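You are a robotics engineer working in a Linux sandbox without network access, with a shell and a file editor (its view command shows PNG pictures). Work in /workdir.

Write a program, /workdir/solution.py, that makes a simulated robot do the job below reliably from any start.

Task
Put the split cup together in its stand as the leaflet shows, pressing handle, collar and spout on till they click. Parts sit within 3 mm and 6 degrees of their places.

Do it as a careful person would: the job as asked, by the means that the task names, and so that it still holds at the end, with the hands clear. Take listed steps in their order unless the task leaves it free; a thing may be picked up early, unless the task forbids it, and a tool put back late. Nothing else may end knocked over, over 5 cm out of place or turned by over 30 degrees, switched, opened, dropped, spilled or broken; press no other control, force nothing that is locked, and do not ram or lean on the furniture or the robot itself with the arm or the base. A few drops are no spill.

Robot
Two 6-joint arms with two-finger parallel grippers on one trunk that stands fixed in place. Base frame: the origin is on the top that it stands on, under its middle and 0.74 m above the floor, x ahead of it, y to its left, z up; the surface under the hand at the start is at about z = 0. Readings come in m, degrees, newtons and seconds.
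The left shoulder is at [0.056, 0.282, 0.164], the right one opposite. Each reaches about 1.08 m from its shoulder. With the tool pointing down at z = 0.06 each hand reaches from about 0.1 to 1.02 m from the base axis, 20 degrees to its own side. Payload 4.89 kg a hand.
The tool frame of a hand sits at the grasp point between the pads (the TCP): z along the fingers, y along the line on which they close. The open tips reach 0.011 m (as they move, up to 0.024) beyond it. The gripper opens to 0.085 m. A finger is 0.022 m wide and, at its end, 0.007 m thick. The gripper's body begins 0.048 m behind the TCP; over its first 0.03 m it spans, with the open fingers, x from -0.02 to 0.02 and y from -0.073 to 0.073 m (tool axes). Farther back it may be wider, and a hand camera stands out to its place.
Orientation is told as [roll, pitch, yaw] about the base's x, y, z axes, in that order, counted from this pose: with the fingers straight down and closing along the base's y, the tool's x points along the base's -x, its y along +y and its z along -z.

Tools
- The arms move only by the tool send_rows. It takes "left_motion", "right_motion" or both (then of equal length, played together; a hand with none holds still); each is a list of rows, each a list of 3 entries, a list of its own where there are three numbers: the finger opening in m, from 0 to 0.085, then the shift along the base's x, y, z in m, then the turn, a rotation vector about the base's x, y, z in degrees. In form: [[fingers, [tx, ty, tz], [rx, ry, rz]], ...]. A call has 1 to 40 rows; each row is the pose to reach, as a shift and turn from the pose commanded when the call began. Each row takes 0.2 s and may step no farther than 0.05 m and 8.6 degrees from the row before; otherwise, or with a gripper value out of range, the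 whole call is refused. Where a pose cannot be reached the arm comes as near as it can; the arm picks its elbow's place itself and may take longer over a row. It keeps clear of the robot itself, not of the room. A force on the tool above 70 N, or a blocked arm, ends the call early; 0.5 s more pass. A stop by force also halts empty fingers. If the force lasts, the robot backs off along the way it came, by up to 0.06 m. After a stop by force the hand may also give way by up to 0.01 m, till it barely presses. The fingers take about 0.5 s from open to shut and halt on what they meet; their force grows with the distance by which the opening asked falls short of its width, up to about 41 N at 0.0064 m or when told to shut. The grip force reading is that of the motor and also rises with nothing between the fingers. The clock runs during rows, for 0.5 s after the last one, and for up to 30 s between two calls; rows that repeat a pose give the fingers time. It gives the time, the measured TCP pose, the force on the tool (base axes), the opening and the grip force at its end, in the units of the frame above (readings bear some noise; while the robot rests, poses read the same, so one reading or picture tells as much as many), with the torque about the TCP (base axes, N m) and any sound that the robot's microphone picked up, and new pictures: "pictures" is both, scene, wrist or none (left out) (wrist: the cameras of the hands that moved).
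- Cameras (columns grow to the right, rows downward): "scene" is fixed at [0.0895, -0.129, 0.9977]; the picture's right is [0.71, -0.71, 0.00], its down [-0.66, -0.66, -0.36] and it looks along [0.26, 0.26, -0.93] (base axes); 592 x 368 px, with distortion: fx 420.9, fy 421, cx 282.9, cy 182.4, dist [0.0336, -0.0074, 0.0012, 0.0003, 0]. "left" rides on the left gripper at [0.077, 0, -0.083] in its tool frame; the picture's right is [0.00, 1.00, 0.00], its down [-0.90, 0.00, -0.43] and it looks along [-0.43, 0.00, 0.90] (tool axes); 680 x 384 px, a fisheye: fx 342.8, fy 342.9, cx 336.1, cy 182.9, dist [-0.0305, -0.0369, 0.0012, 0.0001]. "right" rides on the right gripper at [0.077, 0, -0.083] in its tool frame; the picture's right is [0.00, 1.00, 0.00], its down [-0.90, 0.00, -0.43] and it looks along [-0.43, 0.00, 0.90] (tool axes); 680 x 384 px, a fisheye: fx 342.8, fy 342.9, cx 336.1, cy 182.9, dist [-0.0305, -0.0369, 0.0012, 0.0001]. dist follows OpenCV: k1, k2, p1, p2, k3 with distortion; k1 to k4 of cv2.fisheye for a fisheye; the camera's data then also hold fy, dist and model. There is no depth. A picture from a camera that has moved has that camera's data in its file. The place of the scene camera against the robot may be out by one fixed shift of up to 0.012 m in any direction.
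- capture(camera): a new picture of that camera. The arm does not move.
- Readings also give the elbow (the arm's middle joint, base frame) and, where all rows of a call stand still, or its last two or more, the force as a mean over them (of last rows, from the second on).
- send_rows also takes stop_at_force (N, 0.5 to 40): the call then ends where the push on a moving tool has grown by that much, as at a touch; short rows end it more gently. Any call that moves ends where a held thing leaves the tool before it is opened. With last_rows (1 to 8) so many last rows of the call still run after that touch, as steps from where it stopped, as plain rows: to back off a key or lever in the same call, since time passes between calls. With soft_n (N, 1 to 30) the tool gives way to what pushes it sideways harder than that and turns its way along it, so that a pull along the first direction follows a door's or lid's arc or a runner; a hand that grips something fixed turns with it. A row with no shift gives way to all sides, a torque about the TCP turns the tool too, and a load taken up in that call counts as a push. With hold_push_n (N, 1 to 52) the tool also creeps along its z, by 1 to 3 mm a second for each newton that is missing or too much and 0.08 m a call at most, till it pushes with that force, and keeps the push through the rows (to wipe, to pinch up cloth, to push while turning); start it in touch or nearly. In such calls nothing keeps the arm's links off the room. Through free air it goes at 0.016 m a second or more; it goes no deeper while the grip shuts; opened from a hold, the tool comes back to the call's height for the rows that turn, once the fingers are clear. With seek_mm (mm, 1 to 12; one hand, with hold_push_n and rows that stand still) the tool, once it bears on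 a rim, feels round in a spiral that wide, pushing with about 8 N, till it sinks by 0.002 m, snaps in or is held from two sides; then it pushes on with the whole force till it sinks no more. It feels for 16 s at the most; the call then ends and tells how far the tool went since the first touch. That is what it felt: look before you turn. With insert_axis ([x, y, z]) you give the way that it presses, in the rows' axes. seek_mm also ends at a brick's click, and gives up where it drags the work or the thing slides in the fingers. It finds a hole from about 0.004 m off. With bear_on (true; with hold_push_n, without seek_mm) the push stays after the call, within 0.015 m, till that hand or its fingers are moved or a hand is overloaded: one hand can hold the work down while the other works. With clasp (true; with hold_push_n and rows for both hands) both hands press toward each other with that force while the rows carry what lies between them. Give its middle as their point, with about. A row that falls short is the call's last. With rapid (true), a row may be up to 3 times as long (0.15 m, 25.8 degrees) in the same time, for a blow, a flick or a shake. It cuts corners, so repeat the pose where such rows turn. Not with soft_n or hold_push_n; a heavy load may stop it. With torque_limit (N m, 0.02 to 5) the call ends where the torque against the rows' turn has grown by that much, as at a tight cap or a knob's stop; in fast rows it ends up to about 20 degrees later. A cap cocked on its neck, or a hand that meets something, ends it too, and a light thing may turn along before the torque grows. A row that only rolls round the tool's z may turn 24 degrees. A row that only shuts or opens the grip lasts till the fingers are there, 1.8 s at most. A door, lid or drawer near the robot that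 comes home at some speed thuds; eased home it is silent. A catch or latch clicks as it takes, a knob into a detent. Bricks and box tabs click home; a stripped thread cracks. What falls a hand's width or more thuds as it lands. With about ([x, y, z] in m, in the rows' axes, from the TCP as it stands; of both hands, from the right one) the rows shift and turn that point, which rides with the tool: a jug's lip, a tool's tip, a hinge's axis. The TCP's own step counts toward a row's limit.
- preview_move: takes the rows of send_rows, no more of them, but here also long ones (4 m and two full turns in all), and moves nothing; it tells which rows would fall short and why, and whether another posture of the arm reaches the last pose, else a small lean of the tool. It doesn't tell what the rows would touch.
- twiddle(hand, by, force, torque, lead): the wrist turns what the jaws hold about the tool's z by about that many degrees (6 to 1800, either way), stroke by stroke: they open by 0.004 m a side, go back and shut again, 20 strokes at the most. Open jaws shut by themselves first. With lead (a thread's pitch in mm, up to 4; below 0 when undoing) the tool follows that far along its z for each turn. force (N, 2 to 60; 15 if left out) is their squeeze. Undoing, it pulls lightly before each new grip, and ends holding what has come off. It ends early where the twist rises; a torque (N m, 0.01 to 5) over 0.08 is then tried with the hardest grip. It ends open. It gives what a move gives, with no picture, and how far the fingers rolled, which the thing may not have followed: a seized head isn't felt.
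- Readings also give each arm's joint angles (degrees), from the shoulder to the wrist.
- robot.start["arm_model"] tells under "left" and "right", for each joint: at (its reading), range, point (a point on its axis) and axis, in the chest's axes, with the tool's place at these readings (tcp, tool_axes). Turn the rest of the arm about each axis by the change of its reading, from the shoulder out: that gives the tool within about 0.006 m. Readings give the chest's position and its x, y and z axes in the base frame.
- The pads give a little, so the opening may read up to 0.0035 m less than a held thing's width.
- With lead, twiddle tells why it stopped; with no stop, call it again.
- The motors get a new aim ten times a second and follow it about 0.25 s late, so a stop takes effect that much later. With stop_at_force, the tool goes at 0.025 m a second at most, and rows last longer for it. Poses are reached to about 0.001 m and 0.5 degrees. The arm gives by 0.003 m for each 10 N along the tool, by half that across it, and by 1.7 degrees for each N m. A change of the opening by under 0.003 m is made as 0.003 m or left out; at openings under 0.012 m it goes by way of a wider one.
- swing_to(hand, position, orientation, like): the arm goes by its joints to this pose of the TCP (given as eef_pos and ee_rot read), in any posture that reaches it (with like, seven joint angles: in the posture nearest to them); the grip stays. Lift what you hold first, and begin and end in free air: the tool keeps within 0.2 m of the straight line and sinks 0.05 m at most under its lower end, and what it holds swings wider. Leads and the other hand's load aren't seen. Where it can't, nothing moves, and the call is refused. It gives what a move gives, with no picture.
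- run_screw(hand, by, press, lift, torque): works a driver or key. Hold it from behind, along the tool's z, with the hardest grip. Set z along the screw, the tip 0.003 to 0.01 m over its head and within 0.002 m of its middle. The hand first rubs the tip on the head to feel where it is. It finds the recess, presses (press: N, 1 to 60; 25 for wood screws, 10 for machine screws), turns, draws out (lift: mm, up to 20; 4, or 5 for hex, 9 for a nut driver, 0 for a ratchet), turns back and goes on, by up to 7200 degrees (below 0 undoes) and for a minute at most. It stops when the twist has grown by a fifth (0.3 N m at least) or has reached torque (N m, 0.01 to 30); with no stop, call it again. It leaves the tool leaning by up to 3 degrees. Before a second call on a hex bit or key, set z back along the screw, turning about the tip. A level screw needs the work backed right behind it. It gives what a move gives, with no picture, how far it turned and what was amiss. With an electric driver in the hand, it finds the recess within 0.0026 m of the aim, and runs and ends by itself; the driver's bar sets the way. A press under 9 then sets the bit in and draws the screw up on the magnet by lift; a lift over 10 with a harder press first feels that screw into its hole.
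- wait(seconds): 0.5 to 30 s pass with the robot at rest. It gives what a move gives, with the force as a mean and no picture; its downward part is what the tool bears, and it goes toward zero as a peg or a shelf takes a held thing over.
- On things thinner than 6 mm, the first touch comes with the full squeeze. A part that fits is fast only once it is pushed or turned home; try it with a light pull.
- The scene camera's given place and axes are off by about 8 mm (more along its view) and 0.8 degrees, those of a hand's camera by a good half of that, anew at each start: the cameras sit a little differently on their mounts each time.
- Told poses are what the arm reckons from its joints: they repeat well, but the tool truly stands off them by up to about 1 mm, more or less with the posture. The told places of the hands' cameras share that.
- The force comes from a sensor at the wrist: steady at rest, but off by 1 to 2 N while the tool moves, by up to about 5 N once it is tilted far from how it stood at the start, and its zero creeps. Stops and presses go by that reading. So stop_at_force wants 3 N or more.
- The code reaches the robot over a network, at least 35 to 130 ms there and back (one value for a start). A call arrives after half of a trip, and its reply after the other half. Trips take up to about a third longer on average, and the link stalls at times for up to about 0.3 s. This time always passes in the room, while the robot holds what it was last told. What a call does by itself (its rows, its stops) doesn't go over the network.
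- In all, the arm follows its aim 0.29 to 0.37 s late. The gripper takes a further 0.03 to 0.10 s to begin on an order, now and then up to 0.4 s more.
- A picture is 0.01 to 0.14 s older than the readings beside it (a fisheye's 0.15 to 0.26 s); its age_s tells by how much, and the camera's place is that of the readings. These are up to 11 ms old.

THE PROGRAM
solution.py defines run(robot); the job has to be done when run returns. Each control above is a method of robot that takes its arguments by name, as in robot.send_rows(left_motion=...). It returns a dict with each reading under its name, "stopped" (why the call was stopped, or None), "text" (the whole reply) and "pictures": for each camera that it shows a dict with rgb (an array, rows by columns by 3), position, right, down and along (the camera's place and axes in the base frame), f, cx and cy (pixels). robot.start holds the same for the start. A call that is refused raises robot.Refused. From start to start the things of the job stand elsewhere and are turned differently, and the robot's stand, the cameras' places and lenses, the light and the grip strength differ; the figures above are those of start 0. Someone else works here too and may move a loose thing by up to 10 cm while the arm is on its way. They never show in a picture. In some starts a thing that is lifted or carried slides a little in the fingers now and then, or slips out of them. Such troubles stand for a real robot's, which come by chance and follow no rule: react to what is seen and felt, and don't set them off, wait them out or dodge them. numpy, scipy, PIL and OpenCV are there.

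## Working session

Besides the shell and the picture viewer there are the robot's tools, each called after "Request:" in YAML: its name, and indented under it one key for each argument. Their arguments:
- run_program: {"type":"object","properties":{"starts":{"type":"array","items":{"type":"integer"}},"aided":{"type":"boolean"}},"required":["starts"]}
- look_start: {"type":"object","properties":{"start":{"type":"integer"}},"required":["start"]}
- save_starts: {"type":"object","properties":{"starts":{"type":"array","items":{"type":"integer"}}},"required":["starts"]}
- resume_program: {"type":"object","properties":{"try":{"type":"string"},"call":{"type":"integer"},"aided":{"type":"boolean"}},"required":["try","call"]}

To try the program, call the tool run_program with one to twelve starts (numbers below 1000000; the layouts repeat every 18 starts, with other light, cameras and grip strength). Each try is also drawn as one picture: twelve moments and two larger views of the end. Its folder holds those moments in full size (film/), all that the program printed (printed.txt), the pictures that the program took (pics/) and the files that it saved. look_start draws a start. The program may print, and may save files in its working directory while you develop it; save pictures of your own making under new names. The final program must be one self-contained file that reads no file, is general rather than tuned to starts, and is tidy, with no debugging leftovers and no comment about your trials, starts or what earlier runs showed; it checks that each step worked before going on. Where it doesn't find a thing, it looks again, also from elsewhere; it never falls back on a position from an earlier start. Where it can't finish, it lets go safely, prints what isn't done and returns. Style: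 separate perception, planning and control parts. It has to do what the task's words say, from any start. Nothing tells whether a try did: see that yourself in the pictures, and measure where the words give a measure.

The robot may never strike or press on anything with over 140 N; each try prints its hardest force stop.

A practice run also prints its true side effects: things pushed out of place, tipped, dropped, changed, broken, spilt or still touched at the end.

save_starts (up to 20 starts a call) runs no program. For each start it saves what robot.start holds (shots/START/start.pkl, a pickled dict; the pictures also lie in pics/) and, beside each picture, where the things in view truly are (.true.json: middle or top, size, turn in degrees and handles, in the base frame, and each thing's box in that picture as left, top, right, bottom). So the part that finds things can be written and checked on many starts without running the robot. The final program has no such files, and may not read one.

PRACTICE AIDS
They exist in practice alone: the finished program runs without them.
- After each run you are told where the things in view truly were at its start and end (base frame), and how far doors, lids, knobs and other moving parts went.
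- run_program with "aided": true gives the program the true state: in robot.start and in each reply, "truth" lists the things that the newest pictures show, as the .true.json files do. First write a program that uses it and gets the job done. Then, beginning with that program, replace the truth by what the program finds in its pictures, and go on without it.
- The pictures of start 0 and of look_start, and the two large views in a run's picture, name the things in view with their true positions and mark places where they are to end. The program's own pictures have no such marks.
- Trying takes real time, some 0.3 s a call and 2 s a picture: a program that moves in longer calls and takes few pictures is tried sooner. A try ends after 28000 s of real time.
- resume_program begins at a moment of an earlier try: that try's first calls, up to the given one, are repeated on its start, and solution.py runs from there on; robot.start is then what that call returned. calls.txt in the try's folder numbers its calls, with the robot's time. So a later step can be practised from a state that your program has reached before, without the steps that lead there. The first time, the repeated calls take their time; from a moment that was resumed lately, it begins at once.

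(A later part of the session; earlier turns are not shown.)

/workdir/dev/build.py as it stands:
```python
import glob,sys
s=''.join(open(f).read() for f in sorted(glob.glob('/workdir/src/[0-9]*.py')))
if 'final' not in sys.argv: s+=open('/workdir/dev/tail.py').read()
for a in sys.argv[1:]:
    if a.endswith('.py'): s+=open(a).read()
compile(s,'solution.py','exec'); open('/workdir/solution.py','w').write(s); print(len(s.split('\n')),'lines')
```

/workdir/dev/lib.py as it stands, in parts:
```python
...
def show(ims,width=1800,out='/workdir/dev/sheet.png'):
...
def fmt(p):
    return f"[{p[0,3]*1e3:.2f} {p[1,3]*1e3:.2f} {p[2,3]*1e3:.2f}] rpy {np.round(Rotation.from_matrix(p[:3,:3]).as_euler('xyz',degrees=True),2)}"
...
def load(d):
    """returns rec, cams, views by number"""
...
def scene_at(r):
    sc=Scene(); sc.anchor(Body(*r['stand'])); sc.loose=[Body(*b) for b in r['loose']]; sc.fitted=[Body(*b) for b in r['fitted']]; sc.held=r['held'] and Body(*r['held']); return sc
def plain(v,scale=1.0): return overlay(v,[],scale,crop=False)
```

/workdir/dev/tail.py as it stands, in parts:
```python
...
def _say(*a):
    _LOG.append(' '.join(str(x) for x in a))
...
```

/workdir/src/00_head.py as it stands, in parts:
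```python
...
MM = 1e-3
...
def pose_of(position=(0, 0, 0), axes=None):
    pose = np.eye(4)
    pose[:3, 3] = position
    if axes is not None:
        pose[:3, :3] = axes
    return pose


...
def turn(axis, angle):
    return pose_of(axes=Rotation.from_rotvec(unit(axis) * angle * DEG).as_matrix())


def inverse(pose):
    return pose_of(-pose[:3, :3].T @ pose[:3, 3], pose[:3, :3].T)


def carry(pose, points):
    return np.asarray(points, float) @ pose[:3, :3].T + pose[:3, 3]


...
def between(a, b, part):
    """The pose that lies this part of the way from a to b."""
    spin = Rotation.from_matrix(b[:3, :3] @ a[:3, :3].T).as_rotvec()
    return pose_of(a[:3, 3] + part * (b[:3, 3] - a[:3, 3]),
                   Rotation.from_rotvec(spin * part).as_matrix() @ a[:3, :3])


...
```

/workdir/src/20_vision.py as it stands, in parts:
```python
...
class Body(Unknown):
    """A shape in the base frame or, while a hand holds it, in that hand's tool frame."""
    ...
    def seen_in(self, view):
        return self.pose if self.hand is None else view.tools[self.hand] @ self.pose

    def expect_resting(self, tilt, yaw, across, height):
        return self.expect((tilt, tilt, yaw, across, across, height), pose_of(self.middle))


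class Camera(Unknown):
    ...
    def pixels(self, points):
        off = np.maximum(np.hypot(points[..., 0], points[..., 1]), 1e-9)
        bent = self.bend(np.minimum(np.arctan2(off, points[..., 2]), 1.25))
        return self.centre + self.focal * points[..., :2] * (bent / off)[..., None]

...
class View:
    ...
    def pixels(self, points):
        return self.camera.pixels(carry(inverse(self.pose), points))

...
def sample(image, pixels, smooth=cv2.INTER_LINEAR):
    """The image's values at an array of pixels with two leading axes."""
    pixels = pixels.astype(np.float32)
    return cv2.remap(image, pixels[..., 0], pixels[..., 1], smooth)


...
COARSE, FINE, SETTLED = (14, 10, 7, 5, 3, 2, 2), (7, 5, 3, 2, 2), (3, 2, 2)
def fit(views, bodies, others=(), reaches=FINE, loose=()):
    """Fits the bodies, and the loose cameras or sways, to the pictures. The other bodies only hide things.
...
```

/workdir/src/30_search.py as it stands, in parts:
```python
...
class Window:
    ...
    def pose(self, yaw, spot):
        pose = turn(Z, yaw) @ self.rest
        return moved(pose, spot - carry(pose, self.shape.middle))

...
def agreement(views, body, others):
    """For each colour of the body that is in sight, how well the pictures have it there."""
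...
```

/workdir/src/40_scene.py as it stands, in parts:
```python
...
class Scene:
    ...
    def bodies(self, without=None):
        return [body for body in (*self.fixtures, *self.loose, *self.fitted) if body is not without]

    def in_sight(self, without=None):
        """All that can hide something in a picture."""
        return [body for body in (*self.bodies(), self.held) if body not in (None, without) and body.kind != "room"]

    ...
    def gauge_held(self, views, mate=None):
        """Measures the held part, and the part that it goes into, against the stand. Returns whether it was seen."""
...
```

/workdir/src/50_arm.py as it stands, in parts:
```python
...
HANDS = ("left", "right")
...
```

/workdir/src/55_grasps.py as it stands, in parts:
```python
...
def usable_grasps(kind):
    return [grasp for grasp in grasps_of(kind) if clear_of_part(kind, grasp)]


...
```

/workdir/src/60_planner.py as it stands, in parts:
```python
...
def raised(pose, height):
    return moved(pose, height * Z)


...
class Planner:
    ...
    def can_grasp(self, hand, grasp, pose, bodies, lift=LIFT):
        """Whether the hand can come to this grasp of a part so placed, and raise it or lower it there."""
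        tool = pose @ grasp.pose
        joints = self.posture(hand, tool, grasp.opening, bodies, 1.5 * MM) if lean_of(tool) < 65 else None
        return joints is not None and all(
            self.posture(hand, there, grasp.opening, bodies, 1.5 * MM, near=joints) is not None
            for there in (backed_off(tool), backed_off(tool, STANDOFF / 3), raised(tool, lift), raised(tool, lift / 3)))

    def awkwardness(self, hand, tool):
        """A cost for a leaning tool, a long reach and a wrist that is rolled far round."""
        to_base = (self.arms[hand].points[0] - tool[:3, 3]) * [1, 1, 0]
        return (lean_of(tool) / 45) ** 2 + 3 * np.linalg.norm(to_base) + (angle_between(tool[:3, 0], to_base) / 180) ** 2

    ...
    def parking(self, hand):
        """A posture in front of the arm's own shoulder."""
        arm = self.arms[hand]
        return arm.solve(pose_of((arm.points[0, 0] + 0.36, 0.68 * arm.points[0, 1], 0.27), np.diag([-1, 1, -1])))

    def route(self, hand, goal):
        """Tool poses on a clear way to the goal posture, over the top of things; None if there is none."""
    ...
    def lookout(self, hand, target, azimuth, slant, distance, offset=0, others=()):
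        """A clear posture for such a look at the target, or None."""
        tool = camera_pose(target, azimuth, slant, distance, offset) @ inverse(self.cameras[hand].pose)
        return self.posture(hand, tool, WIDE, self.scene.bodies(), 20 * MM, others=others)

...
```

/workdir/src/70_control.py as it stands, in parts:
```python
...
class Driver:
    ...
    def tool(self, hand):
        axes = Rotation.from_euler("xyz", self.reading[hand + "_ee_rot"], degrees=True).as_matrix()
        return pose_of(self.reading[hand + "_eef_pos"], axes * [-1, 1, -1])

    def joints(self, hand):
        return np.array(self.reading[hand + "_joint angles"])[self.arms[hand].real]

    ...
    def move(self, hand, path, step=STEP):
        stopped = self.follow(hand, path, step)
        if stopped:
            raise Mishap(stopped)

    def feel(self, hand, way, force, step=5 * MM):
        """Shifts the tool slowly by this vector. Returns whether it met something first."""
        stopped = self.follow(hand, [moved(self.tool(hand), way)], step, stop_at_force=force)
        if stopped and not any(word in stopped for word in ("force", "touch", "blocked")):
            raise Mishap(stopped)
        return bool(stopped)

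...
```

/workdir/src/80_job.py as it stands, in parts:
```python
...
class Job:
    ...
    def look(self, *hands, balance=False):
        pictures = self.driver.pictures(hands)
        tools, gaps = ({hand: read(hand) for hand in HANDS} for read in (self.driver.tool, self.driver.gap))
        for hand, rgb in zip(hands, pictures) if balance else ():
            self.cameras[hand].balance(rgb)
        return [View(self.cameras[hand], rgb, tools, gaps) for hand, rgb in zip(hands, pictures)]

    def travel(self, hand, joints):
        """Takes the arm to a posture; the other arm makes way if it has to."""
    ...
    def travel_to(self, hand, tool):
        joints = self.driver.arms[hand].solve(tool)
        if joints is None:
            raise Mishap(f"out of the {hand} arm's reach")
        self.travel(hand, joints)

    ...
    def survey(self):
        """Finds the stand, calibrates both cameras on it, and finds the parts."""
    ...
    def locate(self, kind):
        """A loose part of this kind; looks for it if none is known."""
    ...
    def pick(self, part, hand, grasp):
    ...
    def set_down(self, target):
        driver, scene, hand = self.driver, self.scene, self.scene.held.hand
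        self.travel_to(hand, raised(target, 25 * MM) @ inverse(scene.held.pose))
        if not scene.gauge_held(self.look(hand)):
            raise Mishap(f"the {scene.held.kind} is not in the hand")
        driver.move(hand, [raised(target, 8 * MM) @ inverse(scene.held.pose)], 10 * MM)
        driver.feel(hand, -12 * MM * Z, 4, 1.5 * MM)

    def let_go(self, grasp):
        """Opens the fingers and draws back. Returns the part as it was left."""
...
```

View /workdir/runs/010_start0/film.png

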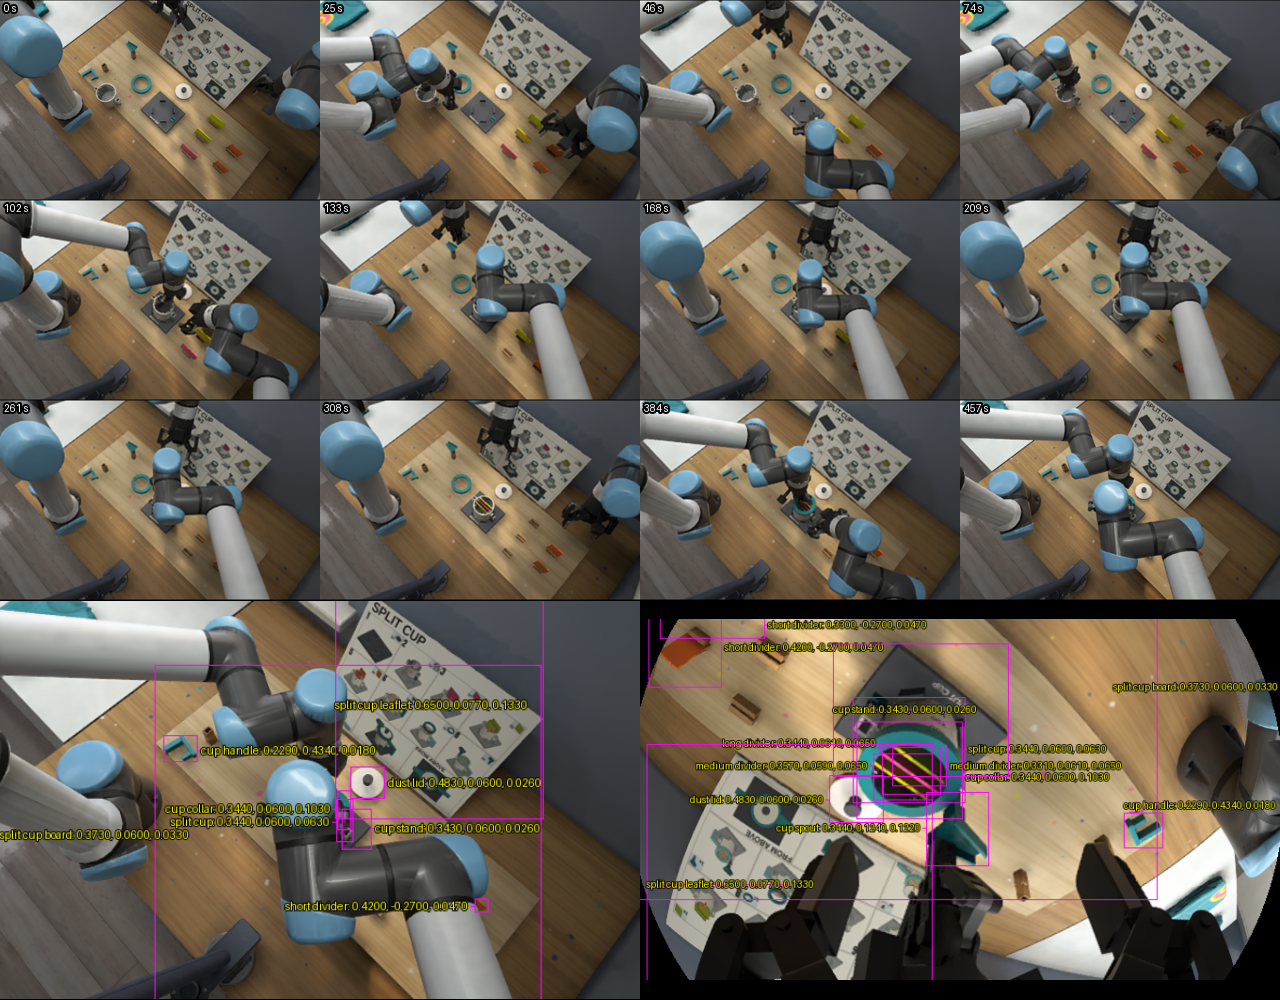

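```bash
cd /workdir; sed -n 201,260p runs/010_start0/log.txt | grep -E "^  #" | cut -c1-420; cat > dev/d9.py <<'E'
exec(open('/workdir/dev/lib.py').read())
rec,cams,V=load('runs/010_start0')
show([plain(V[n],1.3) for n in (56,57,82,83)])
for k,r in rec:
    if k=='track' and r['args'][1][1] in (56,57,60,63):
        sc=scene_at(r); v=V[r['args'][1][1]]; b=Body(*r['args'][0][1]); oth=[o for o in sc.in_sight() if not np.allclose(o.pose,b.pose)]
        t=Body(b.kind,b.pose).expect_resting(1.5,2,2.5,1); fit([v],[t],oth,FINE)
        print(v.name,fmt(t.pose),t.support,t.evidence,agreement([v],t,oth))
        px=v.pixels(carry(t.pose,t.shape.flesh))[None]; c=sample(v.rgb,px)[0]; l=np.log(c+6); print(np.percentile(c,[10,50,90],axis=0), np.percentile(l[:,0]-l[:,1],[10,50,90]), np.percentile(l[:,2]-l[:,1],[10,50,90]))
E
OMP_NUM_THREADS=1 python3 dev/d9.py
```

```text
  #214 t=355.0 l n=22 g=24 d=[-75.4 105.6 -89.7] r=119  -> [398.7 241.7 169.8] F [0.2, -0.4, -0.1] gap 23.6/0.0 
  #215 t=357.7 l n=10 g=24 d=[-27.3  27.4 -79. ] r=35  -> [371.8 269.1  91.1] F [0.1, 0.0, 0.2] gap 23.6/0.0 
  #218 t=361.2 l n=7 g=24 d=[ -0.8  -0.4 -21.6] r=1  -> [371.1 268.4  68.9] F [-0.5, 0.3, 0.0] gap 23.6/0.1 
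  #219 t=363.9 l n=10 g=24 d=[ -0.3   0.3 -27.3] r=0 {'stop_at_force': 8} -> [370.8 268.9  42.1] F [0.1, 0.3, 0.4] gap 23.6/0.1 
  #220 t=365.4 l n=3 g=0 d=[0. 0. 0.] r=0  -> [370.8 268.9  42. ] F [0.0, 0.3, 0.2] gap 15.2/40.8 
  #221 t=368.9 l n=14 g=0 d=[ 0.  0. 45.] r=0 {'stop_at_force': 35} -> [370.4 269.1  86.8] F [-0.3, 0.3, -0.5] gap 15.2/40.6 
  #222 t=372.1 l n=12 g=0 d=[ -26.4 -169.2   60.8] r=2  -> [344.   99.3 148.1] F [-0.5, 0.4, -0.2] gap 15.2/40.8 
  #223 t=375.4 r n=12 g=12 d=[-16.7 224.5  64.9] r=30  -> [316.6 -46.6 199.7] F [0.0, 0.1, -0.4] gap 11.6/0.1 
  #224 t=377.3 r n=3 g=85 d=[0. 0. 0.] r=0  -> [316.7 -46.7 199.6] F [-0.1, 0.0, -0.4] gap 85.2/0.1 
  #225 t=379.0 l n=5 g=0 d=[-0.   0.6 -6.5] r=0  -> [344.  100.8 141. ] F [-0.1, 0.3, 0.5] gap 15.2/40.8 
  #229 t=382.9 l n=7 g=0 d=[ 0.  -1.   0.4] r=0  -> [344.1  99.3 141.9] F [0.0, 0.3, -0.1] gap 15.2/40.5 
  #233 t=387.9 l n=13 g=0 d=[ -0.   0. -12.] r=0 {'stop_at_force': 6} -> [344.   99.3 129.8] F [-0.2, 0.3, 0.2] gap 15.2/40.9 
  #234 t=389.5 l n=6 g=0 d=[-0.  0. -4.] r=0 {'stop_at_force': 6} -> [344.3  99.4 128.9] F [-0.6, 0.9, 1.8] gap 15.2/41.2 stopped in row 5 (left hand): the force on the tool changed by as much as was asked; the commanded pose now lies on the row's line, as far along as the tool got
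  #235 t=391.0 l n=3 g=24 d=[0. 0. 0.] r=0  -> [344.3  99.4 128.9] F [0.0, 0.4, 0.4] gap 24.0/0.1 
  #236 t=393.7 l n=10 g=24 d=[ 0.4  0.2 50. ] r=0  -> [344.9 100.  178.6] F [-0.3, 0.3, 0.1] gap 24.0/0.0 
  #237 t=398.0 r n=17 g=85 d=[ 103.2 -238.9   70.3] r=83  -> [ 419.8 -286.   270. ] F [-0.2, 0.0, -0.6] gap 85.2/0.1 
  #238 t=399.9 l n=6 g=72 d=[ -1.3 -40.3 -21.9] r=1  -> [343.1  59.2 156.6] F [-0.1, 0.6, 0.4] gap 72.0/0.1 
  #239 t=401.6 l n=5 g=72 d=[ 0.5  0.5 -9.9] r=0  -> [343.7  59.7 146.4] F [0.1, 0.2, 0.6] gap 72.0/0.0 
  #240 t=405.2 l n=16 g=72 d=[ -0.   0. -22.] r=0 {'stop_at_force': 5} -> [344.   59.2 127.6] F [-0.9, 1.0, 1.9] gap 72.0/0.6 stopped in row 15 (left hand): the force on the tool changed by as much as was asked; the commanded pose now lies on the row's line, as far along as the tool got
  #241 t=409.0 l n=15 g=72 d=[0. 0. 0.] r=0 {'hold_push_n': 20} -> [343.8  58.4 127.1] F [-6.3, 0.4, 21.2] gap 70.4/8.3 heard: snap
  #242 t=412.7 l n=15 g=72 d=[0. 0. 0.] r=0 {'hold_push_n': 35} -> [343.9  59.  125.9] F [-5.0, 4.5, 33.5] gap 73.6/17.6 
  #243 t=416.4 l n=15 g=72 d=[0. 0. 0.] r=0 {'hold_push_n': 50} -> [344.   58.  124.8] F [-11.1, 2.0, 51.1] gap 76.4/25.4 
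  #244 t=417.9 l n=10 g=72 d=[-0.1 -0.3 50. ] r=0  -> [343.4  59.2 134. ] F [-0.4, -0.3, -0.3] gap 72.0/0.1 stopped in row 5 (left hand): the held thing left the tool; the commanded pose is now the measured one
  #248 t=423.7 l n=17 g=12 d=[119.4 300.5  40.1] r=78  -> [462.7 359.2 174.4] F [0.0, -0.2, 0.2] gap 12.4/0.1 
  #251 t=427.1 l n=7 g=12 d=[  0.4  -0.3 -21.6] r=0  -> [463.4 359.4 152.4] F [-0.1, 0.2, 0.3] gap 12.4/0.0 
  #252 t=429.8 l n=10 g=12 d=[ -0.3  -0.4 -27.6] r=0 {'stop_at_force': 8} -> [462.9 359.1 125. ] F [0.0, -0.2, 0.9] gap 12.4/0.1 
  #253 t=431.3 l n=3 g=0 d=[0. 0. 0.] r=0  -> [462.9 359.1 125. ] F [-0.2, 0.0, 1.0] gap 2.8/35.5 
  #254 t=434.8 l n=14 g=0 d=[ 0.  0. 45.] r=0 {'stop_at_force': 35} -> [462.4 359.1 169.8] F [-0.1, 0.2, -0.1] gap 2.8/35.5 
  #255 t=438.6 l n=15 g=0 d=[-103.  -245.8    8.8] r=1  -> [360.4 113.1 178.5] F [-0.3, 0.5, 0.6] gap 2.8/35.1 
  #256 t=443.4 r n=15 g=85 d=[-166.4  327.4    8.7] r=43  -> [253.3  41.5 278.8] F [-0.3, -0.8, -0.9] gap 85.2/0.1 
  #257 t=445.1 l n=5 g=0 d=[-0.9  0.2 -6. ] r=0  -> [358.8 113.3 172.6] F [-0.3, 0.2, 0.4] gap 2.8/35.2 
  #261 t=449.1 l n=7 g=0 d=[0.6 0.1 0.3] r=1  -> [359.8 113.8 172.5] F [-0.2, -0.1, 0.2] gap 2.8/35.9 
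  #265 t=453.0 l n=7 g=0 d=[-0.3 -0.5  0.2] r=0  -> [359.2 112.9 173.6] F [-0.5, 0.2, 0.1] gap 2.8/36.2 
  #269 t=456.7 l n=13 g=0 d=[ -0.   0. -12.] r=0 {'stop_at_force': 6} -> [359.1 112.9 170.8] F [-0.4, 0.1, 1.2] gap 2.8/36.4 stopped in row 7 (left hand): the force on the tool changed by as much as was asked; the commanded pose now lies on the row's line, as far along as the tool got
v56r [417.93 -271.62 9.55] rpy [ 2.01  0.31 89.54] 0.4727272727272727 52 {np.str_('orange'): np.float32(0.5025061)}
[[ 77.4421  41.9773  18.2947]
 [142.8361  78.9219  50.491 ]
 [214.1737 126.9348  87.8379]] [0.487  0.5518 0.7164] [-0.8075 -0.4149 -0.3409]
v57r [328.07 -271.72 9.69] rpy [ 2.08  0.6  89.85] 0.20909090909090908 23 {np.str_('orange'): np.float32(0.24460253)}
[[ 77.2538  42.9277  22.4314]
 [134.9439  81.3613  56.5298]
 [182.7836 113.082   82.2733]] [0.4194 0.5002 0.6016] [-0.5451 -0.317  -0.2724]
v60r [418.06 -271.39 10.64] rpy [ 2.    0.06 89.83] 0.5636363636363636 62 {np.str_('orange'): np.float32(0.51826924)}
[[ 68.0592  34.8438  15.1293]
 [123.6156  69.4336  45.1597]
 [196.8471 117.6859  79.9011]] [0.479  0.5601 0.6871] [-0.6988 -0.399  -0.3396]
v63r [326.87 -269.68 2.29] rpy [ 2.49 -0.35 89.94] 0.36538461538461536 38 {np.str_('orange'): np.float32(0.23866773)}
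[[ 70.1905  37.1229  18.5363]
 [136.6721  79.6797  55.919 ]
 [177.9451 106.199   76.6499]] [0.4793 0.5075 0.5916] [-0.5633 -0.333  -0.2822]
```

View /workdir/dev/sheet.png

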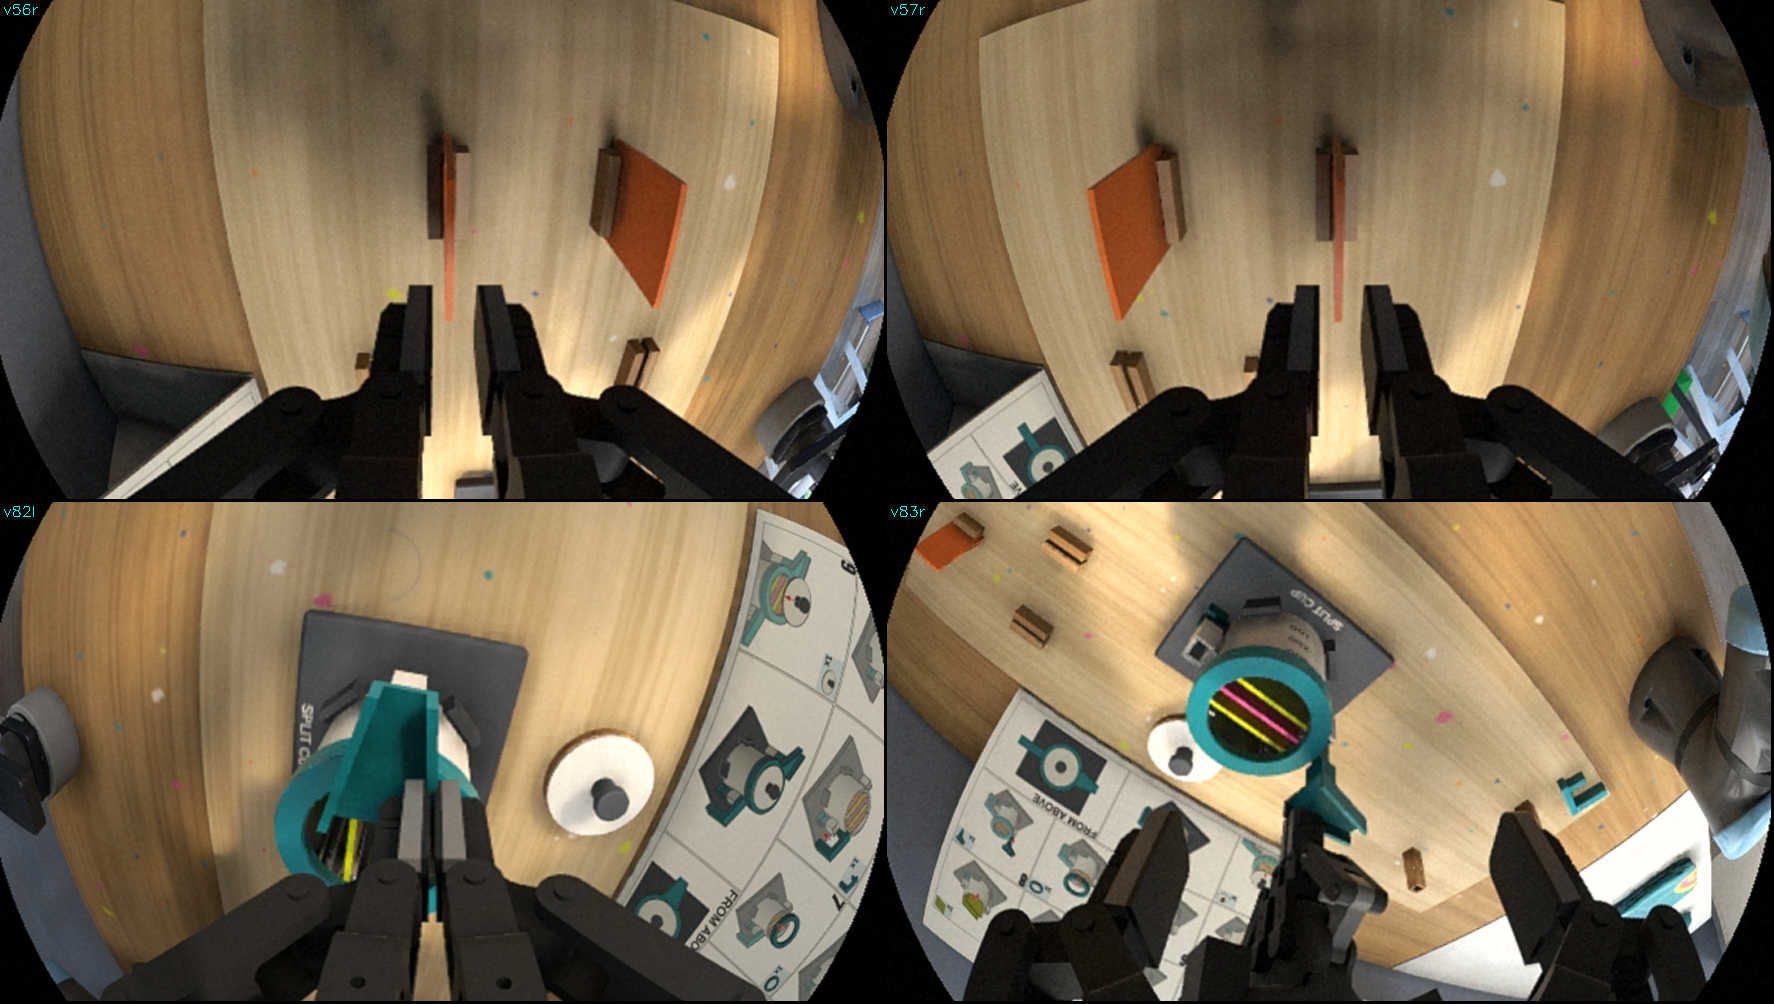

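```bash
cd /workdir; cat > dev/d9.py <<'E'
exec(open('/workdir/dev/lib.py').read())
rec,cams,V=load('runs/010_start0')
for t in V[1].truth+V[0].truth+V[83].truth:
    if any(k in t['name'] for k in ('spout','handle','lid','collar')): print({k:v for k,v in t.items() if k not in('box',)})
r=[r for k,r in rec if k=='track'][-2]
for b in r['loose']: print(b[0],fmt(b[1]))
E
OMP_NUM_THREADS=1 python3 dev/d9.py; cat dev/t3.py; grep -n "FIND" -A11 runs/010_start0/log.txt | head -12 | cut -c1-200
```

```text
{'name': 'dust lid', 'centre': [0.483, 0.06, 0.026], 'size': [0.078, 0.078, 0.032], 'yaw': -90.0, 'tilt': 0, 'foot_top_z': [0.01, 0.042]}
{'name': 'cup handle', 'centre': [0.229, 0.434, 0.018], 'size': [0.063, 0.018, 0.056], 'yaw': 81.0, 'tilt': 90, 'foot_top_z': [0.009, 0.027]}
{'name': 'cup collar', 'centre': [0.372, 0.228, 0.017], 'size': [0.096, 0.096, 0.016], 'yaw': 16.0, 'tilt': 0, 'foot_top_z': [0.009, 0.025]}
{'name': 'cup spout', 'centre': [0.448, 0.37, 0.076], 'size': [0.048, 0.038, 0.07], 'yaw': -90.0, 'tilt': 0, 'foot_top_z': [0.041, 0.111]}
{'name': 'dust lid', 'centre': [0.483, 0.06, 0.026], 'size': [0.078, 0.078, 0.032], 'yaw': -90.0, 'tilt': 0, 'foot_top_z': [0.01, 0.042]}
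{'name': 'cup handle', 'centre': [0.229, 0.434, 0.018], 'size': [0.063, 0.018, 0.056], 'yaw': 81.0, 'tilt': 90, 'foot_top_z': [0.009, 0.027]}
{'name': 'cup collar', 'centre': [0.372, 0.228, 0.017], 'size': [0.096, 0.096, 0.016], 'yaw': 16.0, 'tilt': 0, 'foot_top_z': [0.009, 0.025]}
{'name': 'cup spout', 'centre': [0.448, 0.37, 0.076], 'size': [0.048, 0.038, 0.07], 'yaw': -90.0, 'tilt': 0, 'foot_top_z': [0.041, 0.111]}
{'name': 'dust lid', 'centre': [0.483, 0.06, 0.026], 'size': [0.078, 0.078, 0.032], 'yaw': -90.0, 'tilt': 0, 'foot_top_z': [0.01, 0.042]}
{'name': 'cup handle', 'centre': [0.229, 0.434, 0.018], 'size': [0.063, 0.018, 0.056], 'yaw': 81.0, 'tilt': 90, 'foot_top_z': [0.009, 0.027]}
{'name': 'cup collar', 'centre': [0.344, 0.06, 0.103], 'size': [0.096, 0.096, 0.016], 'yaw': 14.0, 'tilt': 0, 'foot_top_z': [0.095, 0.111]}
{'name': 'cup spout', 'centre': [0.344, 0.124, 0.125], 'size': [0.048, 0.038, 0.07], 'yaw': -91.0, 'tilt': 1, 'foot_top_z': [0.089, 0.16]}
collar [372.14 228.45 7.94] rpy [-0.23 -0.18  0.71]
handle [219.41 415.40 17.29] rpy [89.97  0.11 80.72]
spout [449.47 363.25 40.22] rpy [  0.62   0.64 -90.13]
lid [483.25 59.71 10.47] rpy [-0.22  0.96  0.83]
short divider [418.51 -265.84 7.42] rpy [ 1.85 -1.77 90.17]
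exec(open('/workdir/dev/lib.py').read())
import time
for k in set(KIT): print(k,len(grasps_of(k)),len(usable_grasps(k)))
for n in range(18):
    st=pickle.load(open(f'shots/{n}/start.pkl','rb'))
    class R: start=st
    J=Job(R); T={}
    for f in glob.glob(f'shots/{n}/**/*.true.json',recursive=True):
        j=json.load(open(f)); j=j if isinstance(j,list) else j.get('things',j)
        for t in j: T[t['name']+(str(t['centre']) if 'divider' in t['name'] else '')]=t
    if n==0: print(list(T)[:3],T['cup handle'])
    if 'cup stand' not in T or 'cup handle' not in T or 'split cup' not in T: print(n,'incomplete'); continue
    S=pose_of([*T['cup stand']['centre'][:2],0.023])@turn(Z,-90); J.scene.anchor(Body('stand',S))
    def place(kind,t,rest): 
        p=turn(Z,t['yaw'])@rest; return Body(kind,moved(p,t['centre']-carry(p,SHAPES[kind].middle)))
    for k,t in T.items():
        kind={v:k for k,v in TRUE.items()}.get(t['name'],t['name'])
        if kind in KIT: J.scene.loose.append(place(kind,t,RESTS[kind][n%2 if kind=='handle' else 0][0]))
    out=[]
    for step in LEAFLET:
        for it in range(3):
            part=next((p for p in J.scene.loose if p.kind==step.kind),None)
            if part is None: out.append('-'); break
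            t0=time.time(); tr=J.planner.transfer(part,[s@shift(z=step.let_go) for s in J.seats(step)],step.entry-step.let_go+0.015,set())
            if tr is None: out.append(step.kind+' NONE %.0fs'%(time.time()-t0)); break
            out.append('%s:%s%d/%d%s'%(step.kind[:3],tr.hand[0],lean_of(part.pose@tr.grasp.pose),lean_of(tr.target@tr.grasp.pose),' (%.0fs)'%(time.time()-t0) if time.time()-t0>1.5 else ''))
            part.pose=tr.target
            if tr.final:
                part.pose=tr.target@shift(z=-step.let_go); J.scene.loose.remove(part); J.scene.fitted.append(part)
                if step.kind=='cup': J.cup=part
                break
    print(n,' '.join(out))
15:FIND v[0, 1, 2, 3, 4, 5, 6, 7] 7.8s missing []
16-    cup [214.7 282.2 8.9] rpy [ -0.2   0.1 -73.7] sup 0.79 ev 1325 doubt [0.16 0.16 0.13 0.2  0.2  0.16] vs truth [-0.2  0.2 -0.1] tilt 0
17-    collar [372.1 228.4 7.9] rpy [-0.2 -0.2  0.7] sup 0.88 ev 1729 doubt [0.15 0.17 2.39 0.07 0.08 0.11] vs truth [ 0.1  0.5 -1.1] tilt 0
18-    handle [219.4 415.4 17.3] rpy [90.   0.1 80.7] sup 0.94 ev 346 doubt [0.98 0.39 0.61 0.46 0.73 0.3 ] vs truth [-0.2  0.6 -0.7] tilt 90
19-    spout [449.5 363.2 40.2] rpy [  0.6   0.6 -90.1] sup 0.68 ev 389 doubt [0.48 0.7  0.56 0.64 0.46 0.24] vs truth [ 1.1  2.1 -0.9] tilt 0
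20-    lid [483.3 59.7 10.5] rpy [-0.2  1.   0.8] sup 0.76 ev 884 doubt [0.27 0.25 3.45 0.13 0.09 0.17] vs truth [ 0.5 -0.2  0.2] tilt 0
21-    long divider [283.3 -139.9 8.3] rpy [ 1.9 -0.4 90.2] sup 0.65 ev 363 doubt [0.23 0.4  0.21 0.4  0.31 0.23] vs truth [ 0.5 -0.2 -1.3] tilt 2
22-    medium divider [373.2 -140.6 9.2] rpy [ 2.3 -0.2 90.1] sup 0.89 ev 937 doubt [0.13 0.2  0.12 0.17 0.14 0.15] vs truth [ 0.7 -0.7 -0.3] tilt 2
23-    medium divider [463.5 -140.9 9.6] rpy [ 2.2  0.  90.2] sup 0.84 ev 772 doubt [0.2  0.21 0.17 0.18 0.19 0.18] vs truth [ 0.9 -0.9  0.1] tilt 2
24-    short divider [418.5 -271.3 9.6] rpy [ 2.1  0.4 89.9] sup 0.75 ev 556 doubt [0.29 0.43 0.23 0.36 0.27 0.4 ] vs truth [ 0.8 -1.1  0. ] tilt 2
25-    short divider [328.1 -271.7 9.7] rpy [ 2.4  0.6 89.7] sup 0.69 ev 282 doubt [0.35 1.98 0.39 2.31 0.44 1.59] vs truth [ 0.7 -1.3  0.1] tilt 2
26-PLAN cup 0.0s ('left', 'grasp', '[0.0 40.9 84.4] rpy [180.   0. 180.]', 'to', '[343.0 59.6 23.3] rpy [ -0.1   0.  -90. ]', True)
```

```bash
cd /workdir; cat > dev/photo.py <<'E'
def _work(self):
    self.survey()
    d, sc = self.driver, self.scene
    for kind in ('spout', 'lid', 'collar'):
        part = self.locate(kind); home = part.pose.copy()
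        gs = [g for g in usable_grasps(kind) if self.planner.can_grasp('left', g, part.pose, sc.bodies(part))]
        g = min(gs, key=lambda g: g.cost + self.planner.awkwardness('left', part.pose @ g.pose))
        self.pick(part, 'left', g); home = part.pose.copy()
        base = pose_of((0.36, 0.12, 0.36), np.diag([-1, 1, -1]))
        self.travel_to('left', base)
        mid = carry(base @ sc.held.pose, part.shape.middle)
        for slant, yaws in ((88, (0, 45, 90, 135, 180)), (112, (135, 45))):
            j = None
            for az in (90, 70, 110, 50):
                j = self.planner.lookout('right', mid, az, slant, 0.19, 5, [d.joints('left')])
                if j is not None and self.planner.route('right', j): break
            _say('photo', kind, slant, az, j)
            if j is None: continue
            self.travel('right', j)
            for yaw in yaws:
                t = pose_of(mid) @ turn(Z, yaw - 90) @ pose_of(-mid) @ base
                d.move('left', [between(d.tool('left'), t, 0.5), t])
                v = self.look(*HANDS)
                sc.gauge_held(v)
        self.travel('right', self.planner.parking('right'))
        if kind == 'spout':
            self.travel_to('left', raised(home, 40 * MM) @ inverse(sc.held.pose))
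            d.feel('left', -42 * MM * Z, 5, 3 * MM)
        else:
            self.set_down(home)
        sc.loose.append(self.let_go(g))
Job.work = _work
E
python3 dev/build.py dev/photo.py
```

```text
1745 lines
```

Request:
run_program:
  starts: [0]
  aided: true

```text
start 0: the program ran to its end; ended at 267 s after 133 calls; force stops 0; side effects: none; picture: runs/011_start0/film.png
truly, at the start (base frame, m): split cup middle [0.215, 0.282, 0.049], turned -74.0 degrees; long divider middle [0.284, -0.14, 0.047], turned -90.0 degrees; medium divider middle [0.374, -0.14, 0.047], turned -90.0 degrees; medium divider middle [0.464, -0.14, 0.047], turned -90.0 degrees; short divider middle [0.329, -0.27, 0.047], turned -90.0 degrees; short divider middle [0.419, -0.27, 0.047], turned -90.0 degrees; dust lid middle [0.483, 0.06, 0.026], turned -90.0 degrees; cup handle middle [0.229, 0.434, 0.018], turned 81.0 degrees; cup collar middle [0.372, 0.228, 0.017], turned 16.0 degrees; cup spout middle [0.448, 0.37, 0.076], turned -90.0 degrees; split cup leaflet middle [0.65, 0.077, 0.133], turned -90.0 degrees; split cup board middle [0.373, 0.06, 0.033], turned -90.0 degrees; cup stand middle [0.343, 0.06, 0.026], turned -90.0 degrees
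truly, at the end (base frame, m): split cup middle [0.215, 0.282, 0.049], turned -74.0 degrees; long divider middle [0.284, -0.14, 0.047], turned -90.0 degrees; medium divider middle [0.374, -0.14, 0.047], turned -90.0 degrees; medium divider middle [0.464, -0.14, 0.047], turned -90.0 degrees; short divider middle [0.329, -0.27, 0.047], turned -90.0 degrees; short divider middle [0.419, -0.27, 0.047], turned -90.0 degrees; dust lid middle [0.483, 0.06, 0.026], turned -90.0 degrees; cup handle middle [0.229, 0.434, 0.018], turned 81.0 degrees; cup collar middle [0.373, 0.228, 0.017], turned 17.0 degrees; cup spout middle [0.448, 0.37, 0.076], turned -90.0 degrees; cup stand middle [0.343, 0.06, 0.026], turned -90.0 degrees; split cup board middle [0.373, 0.06, 0.033], turned -90.0 degrees; split cup leaflet middle [0.65, 0.077, 0.133], turned -90.0 degrees
```

```bash
cd /workdir; grep -E "photo|MISHAP|HELD" runs/011_start0/log.txt | cut -c1-150; cat > dev/d9.py <<'E'
exec(open('/workdir/dev/lib.py').read())
rec,cams,V=load('runs/011_start0')
import sys
ims=[]
for k,r in rec:
    if k=='gauge_held' and r['held'][0]==sys.argv[1] and len(r['args'][0])==2:
        v=V[r['args'][0][1][1]]; b=Body(*r['held'])
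        c=v.pixels(carry(b.seen_in(v),b.shape.middle)).astype(int); R=int(sys.argv[2])
        im=np.clip(v.rgb[max(0,c[1]-R):c[1]+R,c[0]-R:c[0]+R,::-1]/255,0,1)**0.7*255
        ims.append(cv2.resize(im.astype(np.uint8),None,fx=220/R,fy=220/R,interpolation=cv2.INTER_CUBIC)); cv2.putText(ims[-1],v.name,(3,14),0,0.5,(255,255,0),1)
show(ims)
E
OMP_NUM_THREADS=1 python3 dev/d9.py spout 80
```

```text
photo spout 88 110 [ 16.29  -1.48 107.85 100.23  32.97 -96.75]
HELD v[9, 10] True spout [-4.6 -14.1 84.7] rpy [-180.     0.8  -10.8] sup 0.69 ev 175 doubt [0.19 0.29 0.26 0.34 0.16 0.16] vs truth [-0.8  0.3 -0.4] 
HELD v[11, 12] True spout [-4.4 -13.8 84.8] rpy [180.    0.7 -11.8] sup 0.77 ev 218 doubt [0.23 0.24 0.32 0.26 0.2  0.12] vs truth [-1.   0.1 -0.8] ti
HELD v[13, 14] True spout [-4.3 -13.7 85.0] rpy [179.8   1.2 -11.7] sup 0.77 ev 200 doubt [0.29 0.21 0.51 0.17 0.24 0.11] vs truth [-0.7  0.2 -0.4] ti
HELD v[15, 16] True spout [-5.0 -13.7 84.8] rpy [179.6   0.6 -11. ] sup 0.73 ev 189 doubt [0.3  0.23 0.48 0.21 0.27 0.08] vs truth [-0.9  0.1 -0.8] ti
HELD v[17, 18] True spout [-5.4 -14.0 84.9] rpy [179.8  -0.  -11.4] sup 0.72 ev 154 doubt [0.2  0.41 0.37 0.38 0.15 0.14] vs truth [-0.3 -0.7 -0.2] ti
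photo spout 112 70 [ 21.82   7.97 143.42 228.33  42.35  -9.27]
HELD v[19, 20] True spout [-5.3 -13.9 85.4] rpy [179.6   0.2 -11.8] sup 0.54 ev 147 doubt [0.23 0.46 0.43 0.46 0.19 0.17] vs truth [-0.6 -0.9 -1. ] ti
HELD v[21, 22] True spout [-4.3 -13.7 84.5] rpy [179.9   0.7 -11.9] sup 0.69 ev 212 doubt [0.26 0.21 0.41 0.22 0.24 0.17] vs truth [-0.7  0.5  0.5] ti
photo lid 88 50 None
photo lid 112 50 None
HELD v[24] True lid [0.2 1.1 42.5] rpy [-179.7    1.1  149.9] sup 0.74 ev 98 doubt [0.51 0.44 1.41 0.16 0.13 0.29] vs truth [-1.2  0.2 -0.5] tilt 0 at
photo collar 88 90 [ 14.43 -17.5  124.32 127.66  35.38 -64.42]
HELD v[26, 27] True collar [1.1 -39.3 32.7] rpy [-179.6   -0.7 -179.8] sup 0.79 ev 236 doubt [0.15 0.16 1.29 0.1  0.09 0.1 ] vs truth [-0.1  0.6  0.3]
HELD v[28, 29] True collar [1.0 -39.3 32.7] rpy [-179.2   -0.4 -179.8] sup 0.72 ev 212 doubt [0.17 0.17 1.29 0.11 0.1  0.11] vs truth [-1.2  0.3  0.1]
HELD v[30, 31] True collar [0.8 -39.3 33.0] rpy [-179.1   -0.  -179.8] sup 0.63 ev 175 doubt [0.25 0.17 1.32 0.13 0.11 0.18] vs truth [-1.4 -0.1 -0.2]
HELD v[32, 33] True collar [0.7 -39.3 32.8] rpy [-179.6    0.  -179.7] sup 0.71 ev 196 doubt [0.22 0.18 1.32 0.11 0.11 0.17] vs truth [-0.9 -0.1 -0.4]
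HELD v[34, 35] True collar [0.5 -39.7 33.0] rpy [-179.8    0.4 -179.7] sup 0.73 ev 199 doubt [0.15 0.18 1.31 0.09 0.09 0.12] vs truth [-0.4 -0.9 -0.6]
photo collar 112 70 [ 16.84  -1.5  147.15 221.18  37.51 -11.12]
HELD v[36, 37] True collar [0.5 -39.6 33.5] rpy [-179.6   -0.3 -179.6] sup 0.64 ev 365 doubt [0.16 0.12 1.31 0.09 0.09 0.08] vs truth [-1.  -0.1 -0.9]
HELD v[38, 39] True collar [0.8 -39.3 32.9] rpy [ 179.4   -0.3 -179.4] sup 0.69 ev 396 doubt [0.13 0.15 1.28 0.09 0.09 0.09] vs truth [-0.9  1.  -0.4]
HELD v[40] True collar [1.0 -39.2 32.6] rpy [-180.    -0.7 -179.3] sup 0.77 ev 150 doubt [0.27 0.3  1.3  0.15 0.11 0.2 ] vs truth [-1.2  0.8  0.1] til
```

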